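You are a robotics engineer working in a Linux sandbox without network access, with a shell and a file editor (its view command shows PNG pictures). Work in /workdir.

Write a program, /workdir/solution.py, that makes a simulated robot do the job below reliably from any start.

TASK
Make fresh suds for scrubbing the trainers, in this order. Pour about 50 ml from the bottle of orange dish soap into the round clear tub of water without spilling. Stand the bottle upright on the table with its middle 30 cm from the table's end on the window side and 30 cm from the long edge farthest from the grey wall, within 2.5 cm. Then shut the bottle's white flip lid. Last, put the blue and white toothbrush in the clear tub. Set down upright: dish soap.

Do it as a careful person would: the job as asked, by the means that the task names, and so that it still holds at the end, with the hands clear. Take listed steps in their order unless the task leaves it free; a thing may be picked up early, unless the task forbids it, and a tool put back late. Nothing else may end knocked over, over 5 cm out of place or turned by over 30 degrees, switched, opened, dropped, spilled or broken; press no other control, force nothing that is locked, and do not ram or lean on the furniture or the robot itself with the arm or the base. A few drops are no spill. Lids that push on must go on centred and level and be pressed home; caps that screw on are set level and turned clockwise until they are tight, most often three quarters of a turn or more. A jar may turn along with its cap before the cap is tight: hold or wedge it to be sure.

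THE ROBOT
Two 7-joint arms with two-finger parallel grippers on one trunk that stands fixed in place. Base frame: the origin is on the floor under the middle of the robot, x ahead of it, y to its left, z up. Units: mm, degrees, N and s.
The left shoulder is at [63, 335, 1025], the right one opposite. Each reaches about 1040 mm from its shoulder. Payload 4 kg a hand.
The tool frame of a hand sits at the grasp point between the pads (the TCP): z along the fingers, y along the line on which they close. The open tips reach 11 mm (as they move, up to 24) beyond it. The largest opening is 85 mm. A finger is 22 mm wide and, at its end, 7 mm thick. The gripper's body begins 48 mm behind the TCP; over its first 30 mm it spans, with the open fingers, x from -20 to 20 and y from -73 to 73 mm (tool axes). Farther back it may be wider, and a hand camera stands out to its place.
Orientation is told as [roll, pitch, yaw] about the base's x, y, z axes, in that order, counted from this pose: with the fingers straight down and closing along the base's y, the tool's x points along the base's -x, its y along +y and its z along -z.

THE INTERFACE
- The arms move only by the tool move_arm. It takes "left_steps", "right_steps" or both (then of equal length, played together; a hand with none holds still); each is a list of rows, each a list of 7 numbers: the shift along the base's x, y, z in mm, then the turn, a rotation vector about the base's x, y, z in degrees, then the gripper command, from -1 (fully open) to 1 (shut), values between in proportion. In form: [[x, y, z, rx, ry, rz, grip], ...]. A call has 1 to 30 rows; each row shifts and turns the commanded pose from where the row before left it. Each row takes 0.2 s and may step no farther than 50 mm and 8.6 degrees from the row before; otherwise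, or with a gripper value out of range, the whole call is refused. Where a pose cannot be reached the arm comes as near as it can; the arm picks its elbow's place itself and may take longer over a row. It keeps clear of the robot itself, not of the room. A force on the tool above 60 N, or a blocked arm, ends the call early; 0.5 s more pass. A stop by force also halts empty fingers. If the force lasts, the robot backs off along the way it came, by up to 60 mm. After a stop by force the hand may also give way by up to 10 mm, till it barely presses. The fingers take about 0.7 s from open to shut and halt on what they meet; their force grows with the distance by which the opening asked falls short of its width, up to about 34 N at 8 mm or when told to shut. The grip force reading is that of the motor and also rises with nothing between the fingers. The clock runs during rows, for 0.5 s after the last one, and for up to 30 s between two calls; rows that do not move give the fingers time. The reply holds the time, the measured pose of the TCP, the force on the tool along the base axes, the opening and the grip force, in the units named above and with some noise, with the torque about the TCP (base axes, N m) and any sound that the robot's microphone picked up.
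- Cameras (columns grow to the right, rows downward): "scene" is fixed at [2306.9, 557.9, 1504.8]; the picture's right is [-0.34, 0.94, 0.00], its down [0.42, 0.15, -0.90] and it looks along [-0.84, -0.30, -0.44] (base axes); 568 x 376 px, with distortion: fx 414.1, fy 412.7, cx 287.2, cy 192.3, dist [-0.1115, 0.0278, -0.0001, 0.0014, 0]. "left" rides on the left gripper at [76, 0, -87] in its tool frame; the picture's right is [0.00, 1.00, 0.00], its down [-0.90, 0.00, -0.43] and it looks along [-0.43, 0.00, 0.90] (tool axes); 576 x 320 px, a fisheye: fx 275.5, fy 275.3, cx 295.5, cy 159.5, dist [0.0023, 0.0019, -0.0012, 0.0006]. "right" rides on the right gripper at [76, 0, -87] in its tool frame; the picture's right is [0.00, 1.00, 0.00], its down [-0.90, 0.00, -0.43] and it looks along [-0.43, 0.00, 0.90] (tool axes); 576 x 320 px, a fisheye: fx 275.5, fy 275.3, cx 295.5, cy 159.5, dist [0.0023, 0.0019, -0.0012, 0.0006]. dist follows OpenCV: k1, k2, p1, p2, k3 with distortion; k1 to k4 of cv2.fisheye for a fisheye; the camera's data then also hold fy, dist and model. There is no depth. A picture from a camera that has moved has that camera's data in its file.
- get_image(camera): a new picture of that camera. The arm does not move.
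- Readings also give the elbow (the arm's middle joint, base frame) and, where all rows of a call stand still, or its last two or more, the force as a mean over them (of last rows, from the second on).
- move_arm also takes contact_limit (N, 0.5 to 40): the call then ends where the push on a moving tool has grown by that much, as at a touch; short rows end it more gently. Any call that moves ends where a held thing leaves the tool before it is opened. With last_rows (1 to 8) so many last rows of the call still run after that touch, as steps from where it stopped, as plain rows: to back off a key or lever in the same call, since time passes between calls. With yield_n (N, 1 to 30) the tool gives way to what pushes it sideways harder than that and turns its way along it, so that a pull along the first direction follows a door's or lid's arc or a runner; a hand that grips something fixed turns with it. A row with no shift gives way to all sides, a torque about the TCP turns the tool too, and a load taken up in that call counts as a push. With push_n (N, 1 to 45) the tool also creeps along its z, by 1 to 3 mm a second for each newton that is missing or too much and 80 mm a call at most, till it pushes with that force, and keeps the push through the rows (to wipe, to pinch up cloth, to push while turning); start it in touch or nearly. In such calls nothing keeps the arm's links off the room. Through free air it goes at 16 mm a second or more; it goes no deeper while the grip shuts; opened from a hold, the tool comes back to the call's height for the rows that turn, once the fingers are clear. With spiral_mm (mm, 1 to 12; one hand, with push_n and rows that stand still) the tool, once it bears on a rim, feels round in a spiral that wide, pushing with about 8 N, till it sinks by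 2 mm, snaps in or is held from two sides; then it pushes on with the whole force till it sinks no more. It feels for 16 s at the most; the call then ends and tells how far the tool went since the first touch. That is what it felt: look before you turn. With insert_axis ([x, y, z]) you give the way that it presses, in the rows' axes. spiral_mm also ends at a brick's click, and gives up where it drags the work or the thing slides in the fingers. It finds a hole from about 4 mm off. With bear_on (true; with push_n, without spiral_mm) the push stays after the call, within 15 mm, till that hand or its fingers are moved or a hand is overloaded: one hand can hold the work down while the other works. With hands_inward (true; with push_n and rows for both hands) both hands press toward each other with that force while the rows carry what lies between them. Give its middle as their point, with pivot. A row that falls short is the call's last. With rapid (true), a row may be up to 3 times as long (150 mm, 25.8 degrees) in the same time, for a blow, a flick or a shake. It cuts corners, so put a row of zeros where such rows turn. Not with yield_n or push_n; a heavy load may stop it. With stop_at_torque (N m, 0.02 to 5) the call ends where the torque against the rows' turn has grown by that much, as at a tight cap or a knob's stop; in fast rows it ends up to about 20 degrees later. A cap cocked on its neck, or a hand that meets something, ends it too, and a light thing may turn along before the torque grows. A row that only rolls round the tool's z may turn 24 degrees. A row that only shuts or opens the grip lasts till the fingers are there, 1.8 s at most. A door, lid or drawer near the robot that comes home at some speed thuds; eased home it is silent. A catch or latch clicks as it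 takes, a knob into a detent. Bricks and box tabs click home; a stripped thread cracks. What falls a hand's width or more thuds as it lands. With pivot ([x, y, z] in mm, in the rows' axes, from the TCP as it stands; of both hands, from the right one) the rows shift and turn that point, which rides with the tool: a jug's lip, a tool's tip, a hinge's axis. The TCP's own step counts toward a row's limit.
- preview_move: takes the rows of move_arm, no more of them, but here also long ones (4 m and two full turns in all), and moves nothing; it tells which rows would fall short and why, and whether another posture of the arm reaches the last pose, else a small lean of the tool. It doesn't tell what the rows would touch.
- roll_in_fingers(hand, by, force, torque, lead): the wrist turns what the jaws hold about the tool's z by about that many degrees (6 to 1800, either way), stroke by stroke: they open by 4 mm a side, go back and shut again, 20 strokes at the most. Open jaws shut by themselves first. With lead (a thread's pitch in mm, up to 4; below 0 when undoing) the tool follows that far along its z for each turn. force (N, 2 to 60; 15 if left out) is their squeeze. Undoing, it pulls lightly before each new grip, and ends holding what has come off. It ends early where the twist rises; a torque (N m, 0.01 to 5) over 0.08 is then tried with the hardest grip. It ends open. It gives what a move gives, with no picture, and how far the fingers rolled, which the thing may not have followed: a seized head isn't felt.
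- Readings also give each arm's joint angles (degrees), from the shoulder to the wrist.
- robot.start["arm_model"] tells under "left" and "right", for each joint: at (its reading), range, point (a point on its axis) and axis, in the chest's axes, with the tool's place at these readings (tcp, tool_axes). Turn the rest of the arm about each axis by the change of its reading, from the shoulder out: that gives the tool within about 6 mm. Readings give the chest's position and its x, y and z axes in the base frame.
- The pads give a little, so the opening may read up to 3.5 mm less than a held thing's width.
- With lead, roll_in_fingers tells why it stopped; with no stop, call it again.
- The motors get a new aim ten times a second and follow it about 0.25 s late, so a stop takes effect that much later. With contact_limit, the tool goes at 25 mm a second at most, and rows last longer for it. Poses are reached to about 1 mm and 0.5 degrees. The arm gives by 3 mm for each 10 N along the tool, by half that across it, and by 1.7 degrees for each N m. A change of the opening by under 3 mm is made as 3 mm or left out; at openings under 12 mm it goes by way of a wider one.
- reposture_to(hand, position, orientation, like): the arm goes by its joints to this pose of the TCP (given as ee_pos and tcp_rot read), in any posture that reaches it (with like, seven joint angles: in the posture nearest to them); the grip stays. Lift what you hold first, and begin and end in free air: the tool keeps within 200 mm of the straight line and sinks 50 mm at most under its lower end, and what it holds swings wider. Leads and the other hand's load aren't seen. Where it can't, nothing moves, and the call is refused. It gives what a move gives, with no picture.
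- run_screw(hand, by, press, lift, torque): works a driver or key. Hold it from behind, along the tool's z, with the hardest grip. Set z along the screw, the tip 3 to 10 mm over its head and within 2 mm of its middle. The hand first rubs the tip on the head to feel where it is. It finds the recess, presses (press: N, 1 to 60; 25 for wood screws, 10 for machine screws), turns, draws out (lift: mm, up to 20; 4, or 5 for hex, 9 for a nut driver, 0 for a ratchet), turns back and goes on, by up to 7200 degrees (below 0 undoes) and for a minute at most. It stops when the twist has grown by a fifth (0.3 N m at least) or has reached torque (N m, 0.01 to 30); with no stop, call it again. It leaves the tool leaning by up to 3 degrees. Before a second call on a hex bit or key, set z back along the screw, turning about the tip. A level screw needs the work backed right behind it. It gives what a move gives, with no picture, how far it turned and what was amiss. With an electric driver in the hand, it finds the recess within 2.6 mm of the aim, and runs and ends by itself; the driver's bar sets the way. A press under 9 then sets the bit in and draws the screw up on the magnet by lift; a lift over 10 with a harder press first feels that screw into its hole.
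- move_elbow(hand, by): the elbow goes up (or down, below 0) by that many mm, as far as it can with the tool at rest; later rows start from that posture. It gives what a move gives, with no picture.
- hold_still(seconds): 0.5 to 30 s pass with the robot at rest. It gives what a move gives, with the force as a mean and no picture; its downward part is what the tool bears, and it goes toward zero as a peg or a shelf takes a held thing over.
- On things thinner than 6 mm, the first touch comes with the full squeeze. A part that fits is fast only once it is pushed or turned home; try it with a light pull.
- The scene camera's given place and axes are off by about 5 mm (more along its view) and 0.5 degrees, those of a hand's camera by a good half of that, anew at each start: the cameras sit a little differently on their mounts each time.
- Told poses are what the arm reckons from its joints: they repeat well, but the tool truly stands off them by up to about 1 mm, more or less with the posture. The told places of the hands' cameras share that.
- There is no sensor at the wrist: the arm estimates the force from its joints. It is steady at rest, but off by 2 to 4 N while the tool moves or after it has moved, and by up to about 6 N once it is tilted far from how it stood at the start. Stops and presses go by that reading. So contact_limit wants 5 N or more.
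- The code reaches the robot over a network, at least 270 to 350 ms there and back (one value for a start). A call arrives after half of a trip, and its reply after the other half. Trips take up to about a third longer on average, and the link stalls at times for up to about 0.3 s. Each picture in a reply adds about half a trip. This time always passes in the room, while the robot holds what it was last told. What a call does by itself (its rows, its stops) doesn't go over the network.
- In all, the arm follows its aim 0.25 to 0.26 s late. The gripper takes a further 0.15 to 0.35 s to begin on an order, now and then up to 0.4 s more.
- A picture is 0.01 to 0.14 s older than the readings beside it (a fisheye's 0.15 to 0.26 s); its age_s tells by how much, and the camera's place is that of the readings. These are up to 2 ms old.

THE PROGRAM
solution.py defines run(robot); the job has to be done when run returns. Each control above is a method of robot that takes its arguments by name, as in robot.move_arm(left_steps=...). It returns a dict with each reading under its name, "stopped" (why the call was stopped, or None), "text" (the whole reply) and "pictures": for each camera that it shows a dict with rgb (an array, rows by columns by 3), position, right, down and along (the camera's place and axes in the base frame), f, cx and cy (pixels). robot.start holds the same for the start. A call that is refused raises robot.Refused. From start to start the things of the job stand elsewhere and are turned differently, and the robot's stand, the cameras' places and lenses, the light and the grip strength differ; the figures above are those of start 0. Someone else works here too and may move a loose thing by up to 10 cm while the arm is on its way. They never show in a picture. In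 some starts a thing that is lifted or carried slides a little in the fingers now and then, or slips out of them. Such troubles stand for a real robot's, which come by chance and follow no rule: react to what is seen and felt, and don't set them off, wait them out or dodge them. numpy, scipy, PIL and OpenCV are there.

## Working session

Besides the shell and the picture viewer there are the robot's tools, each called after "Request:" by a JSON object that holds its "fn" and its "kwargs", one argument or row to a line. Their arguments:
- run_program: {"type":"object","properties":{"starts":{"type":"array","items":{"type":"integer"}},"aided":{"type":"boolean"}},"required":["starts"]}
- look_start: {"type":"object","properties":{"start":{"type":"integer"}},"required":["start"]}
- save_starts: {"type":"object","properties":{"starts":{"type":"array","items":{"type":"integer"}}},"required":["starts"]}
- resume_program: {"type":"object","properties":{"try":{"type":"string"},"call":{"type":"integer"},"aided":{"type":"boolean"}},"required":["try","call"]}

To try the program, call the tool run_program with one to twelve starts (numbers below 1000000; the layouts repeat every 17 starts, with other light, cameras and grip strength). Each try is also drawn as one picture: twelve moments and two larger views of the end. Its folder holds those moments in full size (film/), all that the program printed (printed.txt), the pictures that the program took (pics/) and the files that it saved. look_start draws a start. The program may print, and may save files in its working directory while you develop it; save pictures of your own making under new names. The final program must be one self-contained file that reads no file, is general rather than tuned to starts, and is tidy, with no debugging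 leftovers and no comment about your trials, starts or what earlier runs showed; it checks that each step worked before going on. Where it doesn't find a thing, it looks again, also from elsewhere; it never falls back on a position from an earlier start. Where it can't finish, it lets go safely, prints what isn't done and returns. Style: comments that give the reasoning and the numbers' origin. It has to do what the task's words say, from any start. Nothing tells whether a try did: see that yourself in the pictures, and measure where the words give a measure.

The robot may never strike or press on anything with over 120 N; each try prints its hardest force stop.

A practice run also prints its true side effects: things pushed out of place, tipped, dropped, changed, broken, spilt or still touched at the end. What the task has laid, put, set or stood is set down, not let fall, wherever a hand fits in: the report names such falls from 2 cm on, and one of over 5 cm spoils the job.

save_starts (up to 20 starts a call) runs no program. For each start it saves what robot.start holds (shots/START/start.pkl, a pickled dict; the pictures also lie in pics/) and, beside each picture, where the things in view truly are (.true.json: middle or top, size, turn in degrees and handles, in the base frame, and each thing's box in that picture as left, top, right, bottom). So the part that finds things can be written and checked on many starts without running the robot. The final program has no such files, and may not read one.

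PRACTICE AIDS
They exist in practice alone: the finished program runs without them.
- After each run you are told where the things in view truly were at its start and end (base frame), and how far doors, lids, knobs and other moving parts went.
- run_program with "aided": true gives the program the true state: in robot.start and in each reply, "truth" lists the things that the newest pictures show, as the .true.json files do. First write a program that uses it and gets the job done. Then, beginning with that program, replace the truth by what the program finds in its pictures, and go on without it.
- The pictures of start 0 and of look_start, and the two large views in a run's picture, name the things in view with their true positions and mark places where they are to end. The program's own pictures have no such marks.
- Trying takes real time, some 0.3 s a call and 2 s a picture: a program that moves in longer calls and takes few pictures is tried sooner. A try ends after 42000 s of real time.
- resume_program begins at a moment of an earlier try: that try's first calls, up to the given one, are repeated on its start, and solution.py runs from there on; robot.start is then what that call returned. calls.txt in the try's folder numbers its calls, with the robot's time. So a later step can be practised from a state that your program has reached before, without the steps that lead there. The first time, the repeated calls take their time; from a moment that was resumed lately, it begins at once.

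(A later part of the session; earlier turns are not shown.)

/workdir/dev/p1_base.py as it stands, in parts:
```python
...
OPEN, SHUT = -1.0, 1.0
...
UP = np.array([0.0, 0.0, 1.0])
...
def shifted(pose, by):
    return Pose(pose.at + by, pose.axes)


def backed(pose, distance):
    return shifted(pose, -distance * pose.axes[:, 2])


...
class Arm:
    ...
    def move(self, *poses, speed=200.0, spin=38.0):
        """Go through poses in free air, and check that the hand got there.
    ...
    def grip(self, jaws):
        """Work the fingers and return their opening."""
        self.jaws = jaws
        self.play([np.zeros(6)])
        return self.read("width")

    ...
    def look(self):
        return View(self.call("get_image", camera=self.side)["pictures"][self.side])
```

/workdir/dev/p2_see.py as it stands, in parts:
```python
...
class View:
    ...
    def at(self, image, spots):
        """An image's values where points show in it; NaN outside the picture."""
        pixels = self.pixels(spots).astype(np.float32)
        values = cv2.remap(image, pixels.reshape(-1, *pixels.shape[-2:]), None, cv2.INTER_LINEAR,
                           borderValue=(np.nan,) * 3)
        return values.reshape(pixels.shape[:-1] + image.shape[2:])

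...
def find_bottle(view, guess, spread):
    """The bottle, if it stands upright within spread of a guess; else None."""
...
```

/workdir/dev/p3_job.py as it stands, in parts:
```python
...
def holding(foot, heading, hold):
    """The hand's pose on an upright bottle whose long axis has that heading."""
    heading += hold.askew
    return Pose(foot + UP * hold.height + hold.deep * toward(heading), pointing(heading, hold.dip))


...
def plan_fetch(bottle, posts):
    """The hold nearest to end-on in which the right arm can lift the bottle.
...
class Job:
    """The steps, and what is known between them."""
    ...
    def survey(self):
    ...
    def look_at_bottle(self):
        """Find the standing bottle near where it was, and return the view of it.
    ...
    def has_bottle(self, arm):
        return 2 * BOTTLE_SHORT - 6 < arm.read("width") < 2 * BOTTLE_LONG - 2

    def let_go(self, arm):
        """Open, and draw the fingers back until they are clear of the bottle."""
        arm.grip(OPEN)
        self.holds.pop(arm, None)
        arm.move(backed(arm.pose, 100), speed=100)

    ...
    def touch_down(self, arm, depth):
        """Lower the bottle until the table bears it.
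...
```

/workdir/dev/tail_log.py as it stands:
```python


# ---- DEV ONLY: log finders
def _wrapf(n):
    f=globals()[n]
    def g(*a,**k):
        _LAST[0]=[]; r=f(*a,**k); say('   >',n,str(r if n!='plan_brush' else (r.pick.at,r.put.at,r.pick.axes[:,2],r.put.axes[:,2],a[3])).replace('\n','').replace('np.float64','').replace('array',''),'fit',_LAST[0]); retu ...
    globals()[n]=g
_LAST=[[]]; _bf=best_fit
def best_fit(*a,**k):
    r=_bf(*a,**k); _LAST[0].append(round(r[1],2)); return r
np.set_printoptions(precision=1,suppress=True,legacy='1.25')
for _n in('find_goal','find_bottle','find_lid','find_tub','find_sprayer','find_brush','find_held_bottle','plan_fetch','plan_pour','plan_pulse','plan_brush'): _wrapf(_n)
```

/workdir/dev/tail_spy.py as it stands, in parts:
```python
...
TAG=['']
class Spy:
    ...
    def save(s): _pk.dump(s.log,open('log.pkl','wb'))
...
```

```bash
cd /workdir; grep -n "" runs/017_start11/dbg.txt | sed -n 22,50p | cut -c1-190; cat > solution.py <<'EOF'
def run(robot):
    r = robot.get_image(camera="scene")
    t = r["truth"]
    t = t["things"] if isinstance(t, dict) else t
    print([x for x in t if "soap" in x["name"]][:1])
    print({k: r[k] for k in ("right_ee_pos", "right_width", "left_ee_pos", "left_width") if k in r})
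    print({k: robot.start[k] for k in ("right_ee_pos", "right_width", "left_ee_pos", "left_width") if k in robot.start})
EOF
```

```text
22:#16 [52] t=41.9 pour_soap/retry/fetch_bottle/move 10 right p=[633.9, -99.9, 896.6] F=[1.7, 2.7, -2.3]  w=85.2 q=[-14, 83, -34, 40, 142, -96, -63] el=[463, -437, 1082]  
23:#17 [53] PIC 9 right pour_soap/retry/fetch_bottle/look
24:   > find_bottle Bottle(foot=([597.5, -20.7, 720. ]), heading=-72.94834912080641, level=108.81496727606319) fit [0.93, 0.78]
25:#18 [57] t=45.5 pour_soap/retry/fetch_bottle/move 9 right p=[595.7, -17.8, 869.4] F=[2.1, 0.9, 1.5]  w=85.2 q=[-10, 81, -35, 54, 140, -82, -57] el=[467, -412, 1095]  
26:#19 [62] t=48.5 pour_soap/retry/fetch_bottle/grip 1 right p=[596.5, -17.8, 870.3] F=[3.0, 1.0, 4.5] [2.38, 1.09, 2.33] w=54.8 q=[-10, 81, -35, 54, 140, -82, -57] el=[467, -412, 1096]  
27:#20 [67] t=50.7 pour_soap/retry/fetch_bottle/move 7 right p=[595.7, -18.3, 968.7] F=[2.8, 2.7, -2.9]  w=54.0 q=[-12, 71, -37, 57, 138, -84, -63] el=[448, -417, 1163]  
28:#21 [74] t=53.7 pour_soap/retry/fetch_bottle/move 9 right p=[596.8, -17.5, 1154.7] F=[4.2, 2.4, -3.8]  w=54.0 q=[-36, 37, -65, 109, 76, -24, -32] el=[258, -483, 1363]  
29:#22 [79] t=56.1 pour_soap/pass_bottle/move 7 right p=[480.1, -4.8, 1154.8] F=[3.1, 1.0, -3.4]  w=53.5 q=[-33, 41, -58, 98, 123, -56, -65] el=[284, -485, 1346]  
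30:#23 [83] t=57.8 pour_soap/pass_bottle/move 3 left p=[471.2, 96.6, 1122.2] F=[-0.9, -4.5, 1.6]  w=85.2 q=[-2, 25, 12, 112, 99, -91, -42] el=[239, 341, 1405]  
31:#24 [87] t=60.3 pour_soap/pass_bottle/move 8 left p=[479.6, 4.4, 1103.7] F=[-2.5, -5.6, 2.2]  w=85.2 q=[8, 27, 6, 113, 89, -80, -41] el=[252, 310, 1399]  
32:#25 [92] t=62.5 pour_soap/pass_bottle/grip 1 left p=[478.9, 4.7, 1104.4] F=[-3.4, -4.9, 1.7] [-2.97, -5.11, 1.63] w=54.0 q=[8, 27, 6, 113, 89, -80, -41] el=[251, 310, 1399]  
33:#26 [96] t=64.2 pour_soap/pass_bottle/let_go/grip 1 right p=[480.1, -4.4, 1154.6] F=[3.2, 3.0, -0.2] [3.34, 2.5, -1.7] w=85.2 q=[-33, 41, -58, 98, 123, -57, -65] el=[285, -485, 1345]  
34:#27 [100] t=66.7 pour_soap/pass_bottle/let_go/move 8 right p=[488.6, -103.5, 1172.2] F=[3.4, 3.6, -1.0]  w=85.2 q=[-44, 41, -57, 94, 129, -70, -68] el=[249, -523, 1347]  
35:#28 [107] t=70.0 pour_soap/_m/measure/move 12 left p=[636.4, 131.3, 1164.1] F=[2.2, -2.5, -4.5]  w=54.0 q=[46, 12, 27, 124, -6, -34, -1] el=[125, 272, 1437]  
36:#29 [112] t=72.3 pour_soap/_m/measure/move 7 right p=[606.6, 4.2, 1085.5] F=[1.8, 4.1, 2.1]  w=85.2 q=[-32, 74, -68, 100, 98, -37, -19] el=[398, -549, 1147]  
37:#30 [115] t=74.1 pour_soap/_m/measure/wait hold_still right p=[606.4, 4.3, 1085.8] F=[2.1, 3.7, 2.2] [2.1, 3.57, 2.22] w=85.2 q=[-32, 74, -68, 100, 97, -36, -19] el=[398, -549, 1147]  
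38:#31 [117] PIC 10 right _m/measure/_se/search/look
39:   > find_held_bottle (([ 642.8,  129.3, 1032.2]), 1.6855411039915091, 104.62778874636646) fit [0.53]
40:LEVEL 104.62778874636646 Hold(height=132.78387200000577, deep=-10.38267693741387, askew=0.0, dip=8.31445889600849)
41:   > plan_pour -30 fit []
42:#32 [124] t=77.9 pour_soap/pour_once/move 9 left p=[755.3, 359.4, 1138.0] F=[1.4, -2.8, -4.8]  w=54.0 q=[-20, 32, 5, 97, 70, -58, -49] el=[268, 411, 1382]  
43:#33 [129] t=79.9 pour_soap/pour_once/move 6 left p=[755.8, 358.6, 955.0] F=[2.4, -3.7, -3.6]  w=54.0 q=[-21, 52, 4, 102, 58, -70, -24] el=[369, 452, 1283]  
44:#34 [133] t=82.2 watch_tub/_se/search/move 7 right p=[597.4, 21.0, 1067.1] F=[3.1, 2.9, -0.3]  w=85.2 q=[-26, 44, -62, 104, 99, -13, -48] el=[316, -465, 1330]  
45:#35 [135] PIC 11 right pour_once/watch_tub/_se/search/look
46:   > find_tub [700.9 253.6 720. ] fit [0.47]
47:   > plan_pulse (91.41870997037789, 5.947813874453149, 6) fit []
48:PULSE (91.41870997037789, 5.947813874453149, 6)
49:#36 [141] t=85.2 pour_soap/pour_once/move 6 left p=[755.8, 359.0, 1137.7] F=[3.2, -3.1, -4.6]  w=54.0 q=[-20, 32, 4, 97, 70, -58, -48] el=[268, 412, 1381]  
50:#37 [146] t=87.6 pour_soap/_m/measure/move 7 right p=[606.4, 3.6, 1084.9] F=[2.2, 3.3, -1.2]  w=85.2 q=[-30, 71, -64, 101, 94, -41, -18] el=[397, -539, 1167]  
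```

Request:
{"fn": "resume_program", "kwargs": {
  "try": "019_start116",
  "call": 20,
  "aided": true
}}

```text
start 116: the program ran to its end; ended at 46 s after 1 calls; force stops 0; side effects: dish soap is still touched; picture: runs/020_start116/film.png
truly, at the start (base frame, mm): dish soap bottle middle [705.0, -79.0, 843.0], turned -72.0 degrees; clear water tub middle [803.0, 199.0, 748.0], turned 180.0 degrees; shoe washing table top [1097.0, -65.0, 720.0], turned 180.0 degrees; dish soap flip lid middle [712.0, -100.0, 987.0], turned to 88.0 degrees (shut 0.0, open 150.0); blue toothbrush middle [667.0, 226.0, 730.0], turned 88.0 degrees; water sprayer trigger middle [669.0, 98.0, 908.0], turned to -0.0 degrees (shut 0.0, open 24.0); clear water sprayer middle [676.0, 58.0, 837.0], turned -80.0 degrees; red brush pot middle [632.0, -218.0, 763.0], turned 180.0 degrees
truly, at the end (base frame, mm): dish soap bottle middle [704.0, -79.0, 901.0], turned -73.0 degrees; clear water tub middle [803.0, 199.0, 748.0], turned 180.0 degrees; shoe washing table top [1097.0, -65.0, 720.0], turned 180.0 degrees; dish soap flip lid middle [712.0, -100.0, 1044.0], turned to 88.2 degrees (shut 0.0, open 150.0); blue toothbrush middle [667.0, 226.0, 730.0], turned 88.0 degrees; clear water sprayer middle [676.0, 58.0, 837.0], turned -80.0 degrees; water sprayer trigger middle [669.0, 98.0, 908.0], turned to -0.0 degrees (shut 0.0, open 24.0); green brush pot middle [732.0, -200.0, 763.0], turned 180.0 degrees; red brush pot middle [632.0, -218.0, 763.0], turned 180.0 degrees; yellow soap tub middle [851.0, 19.0, 764.0], turned -163.0 degrees; long shoe brush middle [946.0, 269.0, 762.0], turned -94.0 degrees; beige shoelace middle [705.0, 288.0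, 723.0]; beige shoelace middle [699.0, 294.0, 722.0]
truly, parts that move: dish soap flip lid turns from 0 (shut) to 150 (open) degrees: 88 at the start, 88 to 88.2 on the way, 88.2 at the end; water sprayer trigger turns from 0 (shut) to 24 (open) degrees: -0 at the start, -0 to -0 on the way, -0 at the end
[{'name': 'dish soap bottle', 'centre': [704.0, -79.0, 901.0], 'size': [84.0, 54.0, 247.0], 'yaw': -73.0, 'tilt': 1, 'foot_top_z': [777.0, 1025.0]}]
{}
{'right_ee_pos': [704.3, -78.7, 969.6], 'right_width': 56.4, 'left_ee_pos': [479.5, 199.4, 1134.8], 'left_width': 85.2}
```

```bash
cd /workdir
cat > solution.py <<'EOF'
def run(robot):
    for c in ("right", "left"):
        r = robot.get_image(camera=c)
EOF
sed -n 14,22p runs/019_start120/calls.txt
```

```text
14 35.1 s move_arm
15 35.4 s get_image
16 37.9 s move_arm
17 38.2 s get_image
18 41.4 s move_arm
19 43.5 s move_arm
20 45.7 s move_arm
21 47.9 s move_arm
22 50.9 s move_arm
```

Request:
{"fn": "resume_program", "kwargs": {
  "try": "019_start116",
  "call": 20
}}

```text
start 116: the program ran to its end; ended at 47 s after 2 calls; force stops 0; side effects: dish soap is still touched; picture: runs/021_start116/film.png
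truly, at the start (base frame, mm): dish soap bottle middle [705.0, -79.0, 843.0], turned -72.0 degrees; clear water tub middle [803.0, 199.0, 748.0], turned 180.0 degrees; shoe washing table top [1097.0, -65.0, 720.0], turned 180.0 degrees; dish soap flip lid middle [712.0, -100.0, 987.0], turned to 88.0 degrees (shut 0.0, open 150.0); blue toothbrush middle [667.0, 226.0, 730.0], turned 88.0 degrees; water sprayer trigger middle [669.0, 98.0, 908.0], turned to -0.0 degrees (shut 0.0, open 24.0); clear water sprayer middle [676.0, 58.0, 837.0], turned -80.0 degrees; red brush pot middle [632.0, -218.0, 763.0], turned 180.0 degrees
truly, at the end (base frame, mm): dish soap bottle middle [704.0, -79.0, 901.0], turned -73.0 degrees; clear water tub middle [803.0, 199.0, 748.0], turned 180.0 degrees; shoe washing table top [1097.0, -65.0, 720.0], turned 180.0 degrees; dish soap flip lid middle [712.0, -100.0, 1044.0], turned to 88.2 degrees (shut 0.0, open 150.0); blue toothbrush middle [667.0, 226.0, 730.0], turned 88.0 degrees; clear water sprayer middle [676.0, 58.0, 837.0], turned -80.0 degrees; water sprayer trigger middle [669.0, 98.0, 908.0], turned to -0.0 degrees (shut 0.0, open 24.0); green brush pot middle [732.0, -200.0, 763.0], turned 180.0 degrees; red brush pot middle [632.0, -218.0, 763.0], turned 180.0 degrees; yellow soap tub middle [851.0, 19.0, 764.0], turned -163.0 degrees; long shoe brush middle [946.0, 269.0, 762.0], turned -94.0 degrees; beige shoelace middle [705.0, 288.0, 723.0]; beige shoelace middle [699.0, 294.0, 722.0]
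truly, parts that move: dish soap flip lid turns from 0 (shut) to 150 (open) degrees: 88 at the start, 88 to 88.2 on the way, 88.2 at the end; water sprayer trigger turns from 0 (shut) to 24 (open) degrees: -0 at the start, -0 to -0 on the way, -0 at the end
```

Request:
{"fn": "resume_program", "kwargs": {
  "try": "019_start120",
  "call": 20
}}

```text
start 120: the program ran to its end; ended at 47 s after 2 calls; force stops 0; side effects: dish soap is still touched; picture: runs/022_start120/film.png
truly, at the start (base frame, mm): dish soap bottle middle [796.0, -109.0, 843.0], turned -72.0 degrees; clear water tub middle [703.0, 249.0, 748.0], turned 180.0 degrees; shoe washing table top [997.0, -15.0, 720.0], turned 180.0 degrees; dish soap flip lid middle [803.0, -130.0, 987.0], turned to 88.0 degrees (shut 0.0, open 150.0); blue toothbrush middle [504.0, 265.0, 728.0], turned -92.0 degrees; water sprayer trigger middle [569.0, 148.0, 908.0], turned to -0.0 degrees (shut 0.0, open 24.0); clear water sprayer middle [576.0, 108.0, 837.0], turned -80.0 degrees; red brush pot middle [532.0, -168.0, 763.0], turned 180.0 degrees; green brush pot middle [632.0, -150.0, 763.0], turned 180.0 degrees
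truly, at the end (base frame, mm): dish soap bottle middle [798.0, -110.0, 942.0], turned -78.0 degrees; clear water tub middle [703.0, 249.0, 748.0], turned 180.0 degrees; shoe washing table top [997.0, -15.0, 720.0], turned 180.0 degrees; dish soap flip lid middle [803.0, -134.0, 1085.0], turned to 88.0 degrees (shut 0.0, open 150.0); blue toothbrush middle [504.0, 265.0, 728.0], turned -92.0 degrees; water sprayer trigger middle [569.0, 148.0, 908.0], turned to -0.0 degrees (shut 0.0, open 24.0); green brush pot middle [632.0, -150.0, 763.0], turned 180.0 degrees; yellow soap tub middle [751.0, 69.0, 764.0], turned -163.0 degrees; clear water sprayer middle [576.0, 108.0, 837.0], turned -80.0 degrees; red brush pot middle [532.0, -168.0, 763.0], turned 180.0 degrees; white left trainer tongue middle [1170.0, 54.0, 869.0], turned to 45.8 degrees (shut 0.0, open 150.0); long shoe brush middle [846.0, 319.0, 762.0], turned -94.0 degrees
truly, parts that move: dish soap flip lid turns from 0 (shut) to 150 (open) degrees: 88 at the start, 88 to 88 on the way, 88 at the end; water sprayer trigger turns from 0 (shut) to 24 (open) degrees: -0 at the start, -0 to -0 on the way, -0 at the end; white left trainer tongue turns from 0 (shut) to 150 (open) degrees: 45.8 at the start, 45.8 to 45.8 on the way, 45.8 at the end
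```

```bash
cd /workdir; ls runs/021_start116/pics runs/022_start120/pics; python3 - <<'EOF'
from PIL import Image
import glob
ims=[]
for d in ('runs/021_start116','runs/022_start120'):
    r=sorted(glob.glob(d+'/pics/*_right.png'))[-1]; l=sorted(glob.glob(d+'/pics/*_left.png'))[-1]
    ims.append([Image.open(r).convert('RGB'),Image.open(l).convert('RGB')])
M=Image.new('RGB',(1152,640))
for i,row in enumerate(ims):
    for j,im in enumerate(row): M.paste(im,(576*j,320*i))
M.resize((1728,960),Image.LANCZOS).save('dev/m.jpg',quality=90)
EOF
```

```text
runs/021_start116/pics:
029_right.json
029_right.png
030_left.json
030_left.png

runs/022_start120/pics:
028_right.json
028_right.png
029_left.json
029_left.png
```

View /workdir/dev/m.jpg

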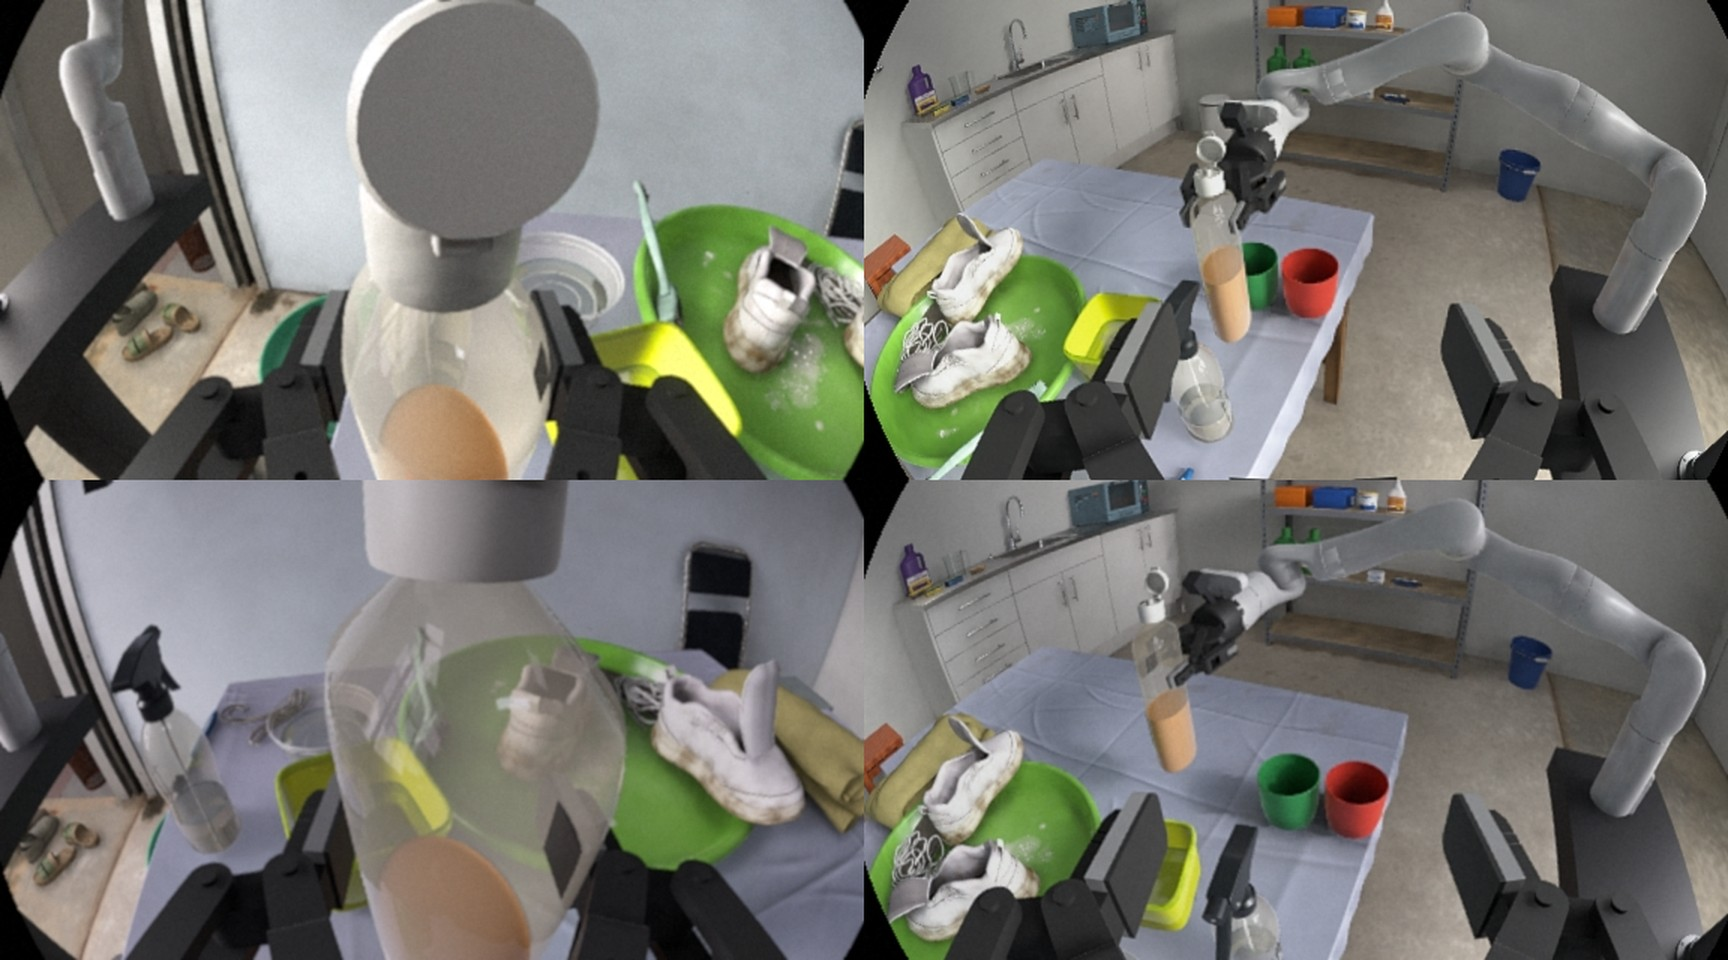

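```bash
cd /workdir; cat > dev/tail_lift.py <<'EOF'


# ---- DEV ONLY: pictures of the lifted bottle at three grip heights
def run(robot):
    job=Job(robot); job.survey(); arm=job.right
    for extra in (0,20,40):
        job.look_at_bottle(); foot=job.bottle.foot
        heading,hold=plan_fetch(job.bottle,job.posts); hold=hold._replace(height=hold.height+extra)
        grasp=holding(foot,heading,hold)
        arm.move(shifted(backed(grasp,90),UP*10))
        seen=find_bottle(arm.look(),foot,30); s=grasp.axes[:,1]
        if seen is not None: grasp=shifted(grasp,s*((seen.foot-foot)@s))
        arm.move(backed(grasp,70),grasp,speed=70); arm.grip(SHUT)
        arm.move(shifted(grasp,UP*100),speed=120)
        TAG[0]=repr(('lift',extra,tuple(hold),heading,job.bottle.level,grasp.at.tolist())); arm.look()
        TAG[0]='liftleft'; job.left.look()
        if job.has_bottle(arm): job.touch_down(arm,110)
        job.let_go(arm); arm.move(shifted(arm.pose,UP*130))
EOF
cat dev/p1_base.py > solution.py; printf '\n' >> solution.py; cat dev/p2_see.py dev/p3_job.py dev/tail_lift.py dev/tail_log.py dev/tail_spy.py >> solution.py; python3 -m py_compile solution.py
```

```text
(no output)
```

Request:
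{"fn": "run_program", "kwargs": {
  "starts": [0,1,2,3,4,5,6,8,9,10,11,12],
  "aided": true
}}

```text
start 0: the program ran to its end; ended at 126 s after 58 calls; force stops 0; side effects: none; picture: runs/023_start0/film.png
truly, at the start (base frame, mm): dish soap bottle middle [612.0, -36.0, 843.0], turned -72.0 degrees; clear water tub middle [703.0, 249.0, 748.0], turned -180.0 degrees; shoe washing table top [997.0, -15.0, 720.0], turned -180.0 degrees; dish soap flip lid middle [619.0, -57.0, 987.0], turned to 88.0 degrees (shut 0.0, open 150.0); blue toothbrush middle [575.0, 210.0, 728.0], turned -52.0 degrees; water sprayer trigger middle [569.0, 148.0, 908.0], turned to -0.0 degrees (shut 0.0, open 24.0); red brush pot middle [532.0, -168.0, 763.0], turned -180.0 degrees; green brush pot middle [632.0, -150.0, 763.0], turned -180.0 degrees; clear water sprayer middle [576.0, 108.0, 837.0], turned -80.0 degrees
truly, at the end (base frame, mm): dish soap bottle middle [612.0, -36.0, 843.0], turned -71.0 degrees; clear water tub middle [703.0, 249.0, 748.0], turned -180.0 degrees; shoe washing table top [997.0, -15.0, 720.0], turned -180.0 degrees; dish soap flip lid middle [620.0, -57.0, 987.0], turned to 88.1 degrees (shut 0.0, open 150.0); blue toothbrush middle [575.0, 210.0, 728.0], turned -52.0 degrees; water sprayer trigger middle [569.0, 148.0, 908.0], turned to -0.0 degrees (shut 0.0, open 24.0); green brush pot middle [632.0, -150.0, 763.0], turned -180.0 degrees; clear water sprayer middle [576.0, 108.0, 837.0], turned -80.0 degrees; red brush pot middle [532.0, -168.0, 763.0], turned -180.0 degrees; yellow soap tub middle [751.0, 69.0, 764.0], turned -163.0 degrees
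truly, parts that move: dish soap flip lid turns from 0 (shut) to 150 (open) degrees: 88 at the start, 88 to 88.1 on the way, 88.1 at the end; water sprayer trigger turns from 0 (shut) to 24 (open) degrees: -0 at the start, -0 to -0 on the way, -0 at the end

start 1: the program ran to its end; ended at 132 s after 58 calls; force stops 0; side effects: none; picture: runs/023_start1/film.png
truly, at the start (base frame, mm): dish soap bottle middle [796.0, -109.0, 843.0], turned -72.0 degrees; clear water tub middle [703.0, 249.0, 748.0], turned 180.0 degrees; shoe washing table top [997.0, -15.0, 720.0], turned 180.0 degrees; dish soap flip lid middle [803.0, -130.0, 987.0], turned to 88.0 degrees (shut 0.0, open 150.0); blue toothbrush middle [504.0, 265.0, 728.0], turned -92.0 degrees; water sprayer trigger middle [569.0, 148.0, 908.0], turned to -0.0 degrees (shut 0.0, open 24.0); clear water sprayer middle [576.0, 108.0, 837.0], turned -80.0 degrees; red brush pot middle [532.0, -168.0, 763.0], turned 180.0 degrees; green brush pot middle [632.0, -150.0, 763.0], turned 180.0 degrees
truly, at the end (base frame, mm): dish soap bottle middle [794.0, -109.0, 843.0], turned -81.0 degrees; clear water tub middle [703.0, 249.0, 748.0], turned 180.0 degrees; shoe washing table top [997.0, -15.0, 720.0], turned 180.0 degrees; dish soap flip lid middle [798.0, -131.0, 987.0], turned to 88.1 degrees (shut 0.0, open 150.0); blue toothbrush middle [504.0, 265.0, 728.0], turned -92.0 degrees; water sprayer trigger middle [569.0, 148.0, 908.0], turned to -0.0 degrees (shut 0.0, open 24.0); clear water sprayer middle [576.0, 108.0, 837.0], turned -80.0 degrees; green brush pot middle [632.0, -150.0, 763.0], turned 180.0 degrees; red brush pot middle [532.0, -168.0, 763.0],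 turned 180.0 degrees; yellow soap tub middle [751.0, 69.0, 764.0], turned -163.0 degrees
truly, parts that move: dish soap flip lid turns from 0 (shut) to 150 (open) degrees: 88 at the start, 88 to 88.1 on the way, 88.1 at the end; water sprayer trigger turns from 0 (shut) to 24 (open) degrees: -0 at the start, -0 to -0 on the way, -0 at the end; white left trainer tongue turns from 0 (shut) to 150 (open) degrees: 45.8 at the start, 45.8 to 45.8 on the way, 45.8 at the end

start 2: the program ran to its end; ended at 125 s after 57 calls; force stops 0; side effects: none; picture: runs/023_start2/film.png
truly, at the start (base frame, mm): dish soap bottle middle [653.0, 90.0, 843.0], turned -72.0 degrees; clear water tub middle [753.0, 349.0, 748.0], turned 180.0 degrees; shoe washing table top [1047.0, 85.0, 720.0], turned 180.0 degrees; dish soap flip lid middle [660.0, 69.0, 987.0], turned to 88.0 degrees (shut 0.0, open 150.0); blue toothbrush middle [602.0, 368.0, 729.0], turned 111.0 degrees; water sprayer trigger middle [619.0, 248.0, 908.0], turned to -0.0 degrees (shut 0.0, open 24.0); clear water sprayer middle [626.0, 208.0, 837.0], turned -80.0 degrees
truly, at the end (base frame, mm): dish soap bottle middle [654.0, 89.0, 843.0], turned -74.0 degrees; clear water tub middle [753.0, 349.0, 748.0], turned 180.0 degrees; shoe washing table top [1047.0, 85.0, 720.0], turned 180.0 degrees; dish soap flip lid middle [660.0, 68.0, 987.0], turned to 88.1 degrees (shut 0.0, open 150.0); blue toothbrush middle [602.0, 368.0, 729.0], turned 111.0 degrees; water sprayer trigger middle [619.0, 248.0, 908.0], turned to -0.0 degrees (shut 0.0, open 24.0); clear water sprayer middle [626.0, 208.0, 837.0], turned -80.0 degrees; green brush pot middle [682.0, -50.0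, 763.0], turned 180.0 degrees; red brush pot middle [582.0, -68.0, 763.0], turned 180.0 degrees; yellow soap tub middle [801.0, 169.0, 764.0], turned -163.0 degrees
truly, parts that move: dish soap flip lid turns from 0 (shut) to 150 (open) degrees: 88 at the start, 88 to 88.1 on the way, 88.1 at the end; water sprayer trigger turns from 0 (shut) to 24 (open) degrees: -0 at the start, -0 to -0 on the way, -0 at the end

start 3: the program ran to its end; ended at 129 s after 58 calls; force stops 0; side effects: none; picture: runs/023_start3/film.png
truly, at the start (base frame, mm): dish soap bottle middle [633.0, 23.0, 843.0], turned -72.0 degrees; clear water tub middle [803.0, 299.0, 748.0], turned 180.0 degrees; dish soap flip lid middle [640.0, 2.0, 987.0], turned to 88.0 degrees (shut 0.0, open 150.0); blue toothbrush middle [656.0, 460.0, 728.0], turned 41.0 degrees; water sprayer trigger middle [669.0, 198.0, 908.0], turned to -0.0 degrees (shut 0.0, open 24.0); red brush pot middle [632.0, -118.0, 763.0], turned 180.0 degrees; clear water sprayer middle [676.0, 158.0, 837.0], turned -80.0 degrees
truly, at the end (base frame, mm): dish soap bottle middle [636.0, 21.0, 843.0], turned -75.0 degrees; clear water tub middle [803.0, 299.0, 748.0], turned 180.0 degrees; shoe washing table top [1097.0, 35.0, 720.0], turned 180.0 degrees; dish soap flip lid middle [642.0, 0.0, 987.0], turned to 88.1 degrees (shut 0.0, open 150.0); blue toothbrush middle [656.0, 460.0, 728.0], turned 41.0 degrees; water sprayer trigger middle [669.0, 198.0, 908.0], turned to -0.0 degrees (shut 0.0, open 24.0); red brush pot middle [632.0, -118.0, 763.0], turned 180.0 degrees; green brush pot middle [732.0, -100.0, 763.0], turned 180.0 degrees; clear water sprayer middle [676.0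, 158.0, 837.0], turned -80.0 degrees; yellow soap tub middle [851.0, 119.0, 764.0], turned -163.0 degrees
truly, parts that move: dish soap flip lid turns from 0 (shut) to 150 (open) degrees: 88 at the start, 88 to 88.1 on the way, 88.1 at the end; water sprayer trigger turns from 0 (shut) to 24 (open) degrees: -0 at the start, -0 to -0 on the way, -0 at the end

start 4: the program ran to its end; ended at 129 s after 58 calls; force stops 0; side effects: none; picture: runs/023_start4/film.png
truly, at the start (base frame, mm): dish soap bottle middle [788.0, -159.0, 843.0], turned -72.0 degrees; clear water tub middle [753.0, 199.0, 748.0], turned 180.0 degrees; shoe washing table top [1047.0, -65.0, 720.0], turned 180.0 degrees; dish soap flip lid middle [795.0, -180.0, 987.0], turned to 88.0 degrees (shut 0.0, open 150.0); blue toothbrush middle [592.0, 204.0, 728.0], turned -48.0 degrees; water sprayer trigger middle [619.0, 98.0, 908.0], turned to -0.0 degrees (shut 0.0, open 24.0); clear water sprayer middle [626.0, 58.0, 837.0], turned -80.0 degrees
truly, at the end (base frame, mm): dish soap bottle middle [788.0, -157.0, 843.0], turned -82.0 degrees; clear water tub middle [753.0, 199.0, 748.0], turned 180.0 degrees; shoe washing table top [1047.0, -65.0, 720.0], turned 180.0 degrees; dish soap flip lid middle [791.0, -179.0, 987.0], turned to 88.2 degrees (shut 0.0, open 150.0); blue toothbrush middle [592.0, 204.0, 728.0], turned -48.0 degrees; water sprayer trigger middle [619.0, 98.0, 908.0], turned to -0.0 degrees (shut 0.0, open 24.0); green brush pot middle [682.0, -200.0, 763.0], turned 180.0 degrees; clear water sprayer middle [626.0, 58.0, 837.0], turned -80.0 degrees; red brush pot middle [582.0, -218.0, 763.0], turned 180.0 degrees; yellow soap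 tub middle [801.0, 19.0, 764.0], turned -163.0 degrees
truly, parts that move: dish soap flip lid turns from 0 (shut) to 150 (open) degrees: 88 at the start, 88 to 88.2 on the way, 88.2 at the end; water sprayer trigger turns from 0 (shut) to 24 (open) degrees: -0 at the start, -0 to -0 on the way, -0 at the end

start 5: the program ran to its end; ended at 126 s after 59 calls; force stops 0; side effects: none; picture: runs/023_start5/film.png
truly, at the start (base frame, mm): dish soap bottle middle [790.0, -96.0, 843.0], turned -72.0 degrees; clear water tub middle [753.0, 249.0, 748.0], turned 180.0 degrees; shoe washing table top [1047.0, -15.0, 720.0], turned 180.0 degrees; dish soap flip lid middle [797.0, -117.0, 987.0], turned to 88.0 degrees (shut 0.0, open 150.0); blue toothbrush middle [579.0, 292.0, 730.0], turned 75.0 degrees; water sprayer trigger middle [619.0, 148.0, 908.0], turned to -0.0 degrees (shut 0.0, open 24.0); clear water sprayer middle [626.0, 108.0, 837.0], turned -80.0 degrees
truly, at the end (base frame, mm): dish soap bottle middle [787.0, -97.0, 843.0], turned -79.0 degrees; clear water tub middle [753.0, 249.0, 748.0], turned 180.0 degrees; shoe washing table top [1047.0, -15.0, 720.0], turned 180.0 degrees; dish soap flip lid middle [792.0, -119.0, 987.0], turned to 88.1 degrees (shut 0.0, open 150.0); blue toothbrush middle [579.0, 292.0, 730.0], turned 75.0 degrees; water sprayer trigger middle [619.0, 148.0, 908.0], turned to -0.0 degrees (shut 0.0, open 24.0); green brush pot middle [682.0, -150.0, 763.0], turned 180.0 degrees; clear water sprayer middle [626.0, 108.0, 837.0], turned -80.0 degrees; red brush pot middle [582.0, -168.0, 763.0], turned 180.0 degrees; yellow soap tub middle [801.0, 69.0, 764.0], turned -163.0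 degrees
truly, parts that move: dish soap flip lid turns from 0 (shut) to 150 (open) degrees: 88 at the start, 88 to 88.1 on the way, 88.1 at the end; water sprayer trigger turns from 0 (shut) to 24 (open) degrees: -0 at the start, -0 to -0 on the way, -0 at the end

start 6: the program ran to its end; ended at 131 s after 58 calls; force stops 0; side effects: none; picture: runs/023_start6/film.png
truly, at the start (base frame, mm): dish soap bottle middle [641.0, 7.0, 843.0], turned -72.0 degrees; clear water tub middle [703.0, 249.0, 748.0], turned 180.0 degrees; shoe washing table top [997.0, -15.0, 720.0], turned 180.0 degrees; dish soap flip lid middle [648.0, -14.0, 987.0], turned to 88.0 degrees (shut 0.0, open 150.0); blue toothbrush middle [538.0, 285.0, 731.0], turned -92.0 degrees; water sprayer trigger middle [569.0, 148.0, 908.0], turned to -0.0 degrees (shut 0.0, open 24.0); clear water sprayer middle [576.0, 108.0, 837.0], turned -80.0 degrees; red brush pot middle [532.0, -168.0, 763.0], turned 180.0 degrees
truly, at the end (base frame, mm): dish soap bottle middle [640.0, 5.0, 843.0], turned -72.0 degrees; clear water tub middle [703.0, 249.0, 748.0], turned 180.0 degrees; shoe washing table top [997.0, -15.0, 720.0], turned 180.0 degrees; dish soap flip lid middle [647.0, -16.0, 987.0], turned to 88.1 degrees (shut 0.0, open 150.0); blue toothbrush middle [538.0, 285.0, 731.0], turned -92.0 degrees; water sprayer trigger middle [569.0, 148.0, 908.0], turned to -0.0 degrees (shut 0.0, open 24.0); clear water sprayer middle [576.0, 108.0, 837.0], turned -80.0 degrees; green brush pot middle [632.0, -150.0, 763.0], turned 180.0 degrees; red brush pot middle [532.0, -168.0, 763.0], turned 180.0 degrees; yellow soap tub middle [751.0, 69.0, 764.0],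 turned -163.0 degrees
truly, parts that move: dish soap flip lid turns from 0 (shut) to 150 (open) degrees: 88 at the start, 88 to 88.1 on the way, 88.1 at the end; water sprayer trigger turns from 0 (shut) to 24 (open) degrees: -0 at the start, -0 to -0 on the way, -0 at the end

start 8: the program ran to its end; ended at 111 s after 50 calls; force stops 0; side effects: dish soap flip is still touched; picture: runs/023_start8/film.png
truly, at the start (base frame, mm): dish soap bottle middle [641.0, -43.0, 843.0], turned -72.0 degrees; clear water tub middle [703.0, 199.0, 748.0], turned 180.0 degrees; shoe washing table top [997.0, -65.0, 720.0], turned 180.0 degrees; dish soap flip lid middle [648.0, -64.0, 987.0], turned to 88.0 degrees (shut 0.0, open 150.0); blue toothbrush middle [581.0, 366.0, 728.0], turned 34.0 degrees; water sprayer trigger middle [569.0, 98.0, 908.0], turned to -0.0 degrees (shut 0.0, open 24.0); clear water sprayer middle [576.0, 58.0, 837.0], turned -80.0 degrees
truly, at the end (base frame, mm): dish soap bottle middle [646.0, -30.0, 844.0], turned -79.0 degrees; clear water tub middle [703.0, 199.0, 748.0], turned 180.0 degrees; shoe washing table top [997.0, -65.0, 720.0], turned 180.0 degrees; dish soap flip lid middle [651.0, -53.0, 987.0], turned to 91.0 degrees (shut 0.0, open 150.0); blue toothbrush middle [581.0, 366.0, 728.0], turned 34.0 degrees; water sprayer trigger middle [569.0, 98.0, 908.0], turned to -0.0 degrees (shut 0.0, open 24.0); clear water sprayer middle [576.0, 58.0, 837.0], turned -80.0 degrees; yellow soap tub middle [751.0, 19.0, 764.0], turned -163.0 degrees; green brush pot middle [632.0, -200.0, 763.0], turned 180.0 degrees; red brush pot middle [532.0, -218.0, 763.0], turned 180.0 degrees; long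 shoe brush middle [846.0, 269.0, 762.0], turned -94.0 degrees; beige shoelace middle [596.0, 294.0, 724.0]; beige shoelace middle [601.0, 294.0, 722.0]
truly, parts that move: dish soap flip lid turns from 0 (shut) to 150 (open) degrees: 88 at the start, 88 to 91.5 on the way, 91 at the end; water sprayer trigger turns from 0 (shut) to 24 (open) degrees: -0 at the start, -0 to -0 on the way, -0 at the end
Traceback (most recent call last):
  File "solution.py", line 1284, in run
    try: _run(SPY)
         ~~~~^^^^^
  File "solution.py", line 1228, in run
    arm.move(shifted(grasp,UP*100),speed=120)
    ~~~~~~~~^^^^^^^^^^^^^^^^^^^^^^^^^^^^^^^^^
  File "solution.py", line 254, in move
    raise Trouble(f"the {self.side} hand ended {miss:.0f} mm off its aim "
<run_path>.Trouble: the right hand ended 1 mm off its aim (stopped in row 7 (right hand): the held thing left the tool; the commanded pose is now the measured one)

start 9: the program ran to its end; ended at 127 s after 58 calls; force stops 0; side effects: none; picture: runs/023_start9/film.png
truly, at the start (base frame, mm): dish soap bottle middle [599.0, 72.0, 843.0], turned -72.0 degrees; clear water tub middle [703.0, 349.0, 748.0], turned 180.0 degrees; shoe washing table top [997.0, 85.0, 720.0], turned 180.0 degrees; dish soap flip lid middle [606.0, 51.0, 987.0], turned to 88.0 degrees (shut 0.0, open 150.0); blue toothbrush middle [546.0, 356.0, 728.0], turned 127.0 degrees; water sprayer trigger middle [569.0, 248.0, 908.0], turned to -0.0 degrees (shut 0.0, open 24.0); clear water sprayer middle [576.0, 208.0, 837.0], turned -80.0 degrees; red brush pot middle [532.0, -68.0, 763.0], turned 180.0 degrees; green brush pot middle [632.0, -50.0, 763.0], turned 180.0 degrees
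truly, at the end (base frame, mm): dish soap bottle middle [598.0, 77.0, 843.0], turned -71.0 degrees; clear water tub middle [703.0, 349.0, 748.0], turned 180.0 degrees; shoe washing table top [997.0, 85.0, 720.0], turned 180.0 degrees; dish soap flip lid middle [606.0, 56.0, 987.0], turned to 88.1 degrees (shut 0.0, open 150.0); blue toothbrush middle [546.0, 356.0, 728.0], turned 127.0 degrees; clear water sprayer middle [576.0, 208.0, 837.0], turned -80.0 degrees; green brush pot middle [632.0, -50.0, 763.0], turned 180.0 degrees; red brush pot middle [532.0, -68.0, 763.0], turned 180.0 degrees; yellow soap tub middle [751.0, 169.0, 764.0], turned -163.0 degrees
truly, parts that move: dish soap flip lid turns from 0 (shut) to 150 (open) degrees: 88 at the start, 88 to 88.1 on the way, 88.1 at the end; water sprayer trigger turns from 0 (shut) to 24 (open) degrees: -0 at the start, -0 to -0 on the way, -0 at the end

start 10: the program ran to its end; ended at 78 s after 35 calls; force stops 0; side effects: dish soap flip is still touched; picture: runs/023_start10/film.png
truly, at the start (base frame, mm): dish soap bottle middle [783.0, -76.0, 843.0], turned -72.0 degrees; clear water tub middle [753.0, 249.0, 748.0], turned 180.0 degrees; shoe washing table top [1047.0, -15.0, 720.0], turned 180.0 degrees; dish soap flip lid middle [790.0, -97.0, 987.0], turned to 88.0 degrees (shut 0.0, open 150.0); blue toothbrush middle [626.0, 210.0, 728.0], turned -52.0 degrees; water sprayer trigger middle [619.0, 148.0, 908.0], turned to -0.0 degrees (shut 0.0, open 24.0); clear water sprayer middle [626.0, 108.0, 837.0], turned -80.0 degrees; red brush pot middle [582.0, -168.0, 763.0], turned 180.0 degrees
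truly, at the end (base frame, mm): dish soap bottle middle [774.0, -65.0, 844.0], turned -78.0 degrees; clear water tub middle [753.0, 249.0, 748.0], turned 180.0 degrees; shoe washing table top [1047.0, -15.0, 720.0], turned 180.0 degrees; dish soap flip lid middle [782.0, -87.0, 987.0], turned to 90.0 degrees (shut 0.0, open 150.0); blue toothbrush middle [626.0, 210.0, 728.0], turned -52.0 degrees; green brush pot middle [682.0, -150.0, 763.0], turned 180.0 degrees; water sprayer trigger middle [619.0, 148.0, 908.0], turned to -0.0 degrees (shut 0.0, open 24.0); yellow soap tub middle [801.0, 69.0, 764.0], turned -163.0 degrees; clear water sprayer middle [626.0, 108.0, 837.0], turned -80.0 degrees; red brush pot middle [582.0, -168.0, 763.0], turned 180.0 degrees; long shoe brush middle [896.0, 319.0, 762.0], turned -94.0 degrees
truly, parts that move: dish soap flip lid turns from 0 (shut) to 150 (open) degrees: 88 at the start, 88 to 90 on the way, 90 at the end; water sprayer trigger turns from 0 (shut) to 24 (open) degrees: -0 at the start, -0 to -0 on the way, -0 at the end
Traceback (most recent call last):
  File "solution.py", line 1284, in run
    try: _run(SPY)
         ~~~~^^^^^
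  File "solution.py", line 1228, in run
    arm.move(shifted(grasp,UP*100),speed=120)
    ~~~~~~~~^^^^^^^^^^^^^^^^^^^^^^^^^^^^^^^^^
  File "solution.py", line 254, in move
    raise Trouble(f"the {self.side} hand ended {miss:.0f} mm off its aim "
<run_path>.Trouble: the right hand ended 5 mm off its aim (stopped in row 7 (right hand): the held thing left the tool; the commanded pose is now the measured one)

start 11: the program ran to its end; ended at 82 s after 35 calls; force stops 0; side effects: dish soap flip is still touched; picture: runs/023_start11/film.png
truly, at the start (base frame, mm): dish soap bottle middle [599.0, -19.0, 843.0], turned -72.0 degrees; clear water tub middle [703.0, 249.0, 748.0], turned 180.0 degrees; shoe washing table top [997.0, -15.0, 720.0], turned 180.0 degrees; dish soap flip lid middle [606.0, -40.0, 987.0], turned to 88.0 degrees (shut 0.0, open 150.0); blue toothbrush middle [576.0, 210.0, 728.0], turned -52.0 degrees; water sprayer trigger middle [569.0, 148.0, 908.0], turned to -0.0 degrees (shut 0.0, open 24.0); clear water sprayer middle [576.0, 108.0, 837.0], turned -80.0 degrees; red brush pot middle [532.0, -168.0, 763.0], turned 180.0 degrees; green brush pot middle [632.0, -150.0, 763.0], turned 180.0 degrees
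truly, at the end (base frame, mm): dish soap bottle middle [589.0, -14.0, 844.0], turned -69.0 degrees; clear water tub middle [703.0, 249.0, 748.0], turned 180.0 degrees; shoe washing table top [997.0, -15.0, 720.0], turned 180.0 degrees; dish soap flip lid middle [601.0, -34.0, 988.0], turned to 88.8 degrees (shut 0.0, open 150.0); blue toothbrush middle [576.0, 210.0, 728.0], turned -52.0 degrees; water sprayer trigger middle [569.0, 148.0, 908.0], turned to -0.0 degrees (shut 0.0, open 24.0); clear water sprayer middle [576.0, 108.0, 837.0], turned -80.0 degrees; green brush pot middle [632.0, -150.0, 763.0], turned 180.0 degrees; red brush pot middle [532.0, -168.0, 763.0], turned 180.0 degrees; yellow soap tub middle [751.0, 69.0, 764.0], turned -163.0 degrees; beige shoelace middle [604.0, 339.0, 723.0]; long shoe brush middle [846.0, 319.0, 762.0], turned -94.0 degrees; beige shoelace middle [598.0, 344.0, 722.0]
truly, parts that move: dish soap flip lid turns from 0 (shut) to 150 (open) degrees: 88 at the start, 88 to 89.1 on the way, 88.8 at the end; water sprayer trigger turns from 0 (shut) to 24 (open) degrees: -0 at the start, -0 to -0 on the way, -0 at the end
Traceback (most recent call last):
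  File "solution.py", line 1284, in run
    try: _run(SPY)
         ~~~~^^^^^
  File "solution.py", line 1228, in run
    arm.move(shifted(grasp,UP*100),speed=120)
    ~~~~~~~~^^^^^^^^^^^^^^^^^^^^^^^^^^^^^^^^^
  File "solution.py", line 254, in move
    raise Trouble(f"the {self.side} hand ended {miss:.0f} mm off its aim "
<run_path>.Trouble: the right hand ended 6 mm off its aim (stopped in row 7 (right hand): the held thing left the tool; the commanded pose is now the measured one)

start 12: the program ran to its end; ended at 40 s after 18 calls; force stops 0; side effects: none; picture: runs/023_start12/film.png
truly, at the start (base frame, mm): dish soap bottle middle [610.0, -117.0, 843.0], turned -72.0 degrees; clear water tub middle [703.0, 149.0, 748.0], turned 180.0 degrees; shoe washing table top [997.0, -115.0, 720.0], turned 180.0 degrees; dish soap flip lid middle [617.0, -138.0, 987.0], turned to 88.0 degrees (shut 0.0, open 150.0); blue toothbrush middle [567.0, 343.0, 728.0], turned 13.0 degrees; water sprayer trigger middle [569.0, 48.0, 908.0], turned to -0.0 degrees (shut 0.0, open 24.0); clear water sprayer middle [576.0, 8.0, 837.0], turned -80.0 degrees
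truly, at the end (base frame, mm): dish soap bottle middle [610.0, -117.0, 843.0], turned -72.0 degrees; clear water tub middle [703.0, 149.0, 748.0], turned 180.0 degrees; shoe washing table top [997.0, -115.0, 720.0], turned 180.0 degrees; dish soap flip lid middle [617.0, -138.0, 987.0], turned to 88.0 degrees (shut 0.0, open 150.0); blue toothbrush middle [567.0, 343.0, 728.0], turned 13.0 degrees; water sprayer trigger middle [569.0, 48.0, 908.0], turned to -0.0 degrees (shut 0.0, open 24.0); clear water sprayer middle [576.0, 8.0, 837.0], turned -80.0 degrees; red brush pot middle [532.0, -268.0, 763.0], turned 180.0 degrees; green brush pot middle [632.0, -250.0, 763.0], turned 180.0 degrees; yellow soap tub middle [751.0, -31.0, 764.0], turned -163.0 degrees; beige shoelace middle [598.0, 244.0, 722.0]; beige shoelace middle [604.0, 239.0, 723.0]
truly, parts that move: dish soap flip lid turns from 0 (shut) to 150 (open) degrees: 88 at the start, 88 to 88 on the way, 88 at the end; water sprayer trigger turns from 0 (shut) to 24 (open) degrees: -0 at the start, -0 to -0 on the way, -0 at the end
Traceback (most recent call last):
  File "solution.py", line 1284, in run
    try: _run(SPY)
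         ~~~~^^^^^
  File "solution.py", line 1224, in run
    arm.move(shifted(backed(grasp,90),UP*10))
    ~~~~~~~~^^^^^^^^^^^^^^^^^^^^^^^^^^^^^^^^^
  File "solution.py", line 254, in move
    raise Trouble(f"the {self.side} hand ended {miss:.0f} mm off its aim "
<run_path>.Trouble: the right hand ended 231 mm off its aim (not stopped)
```

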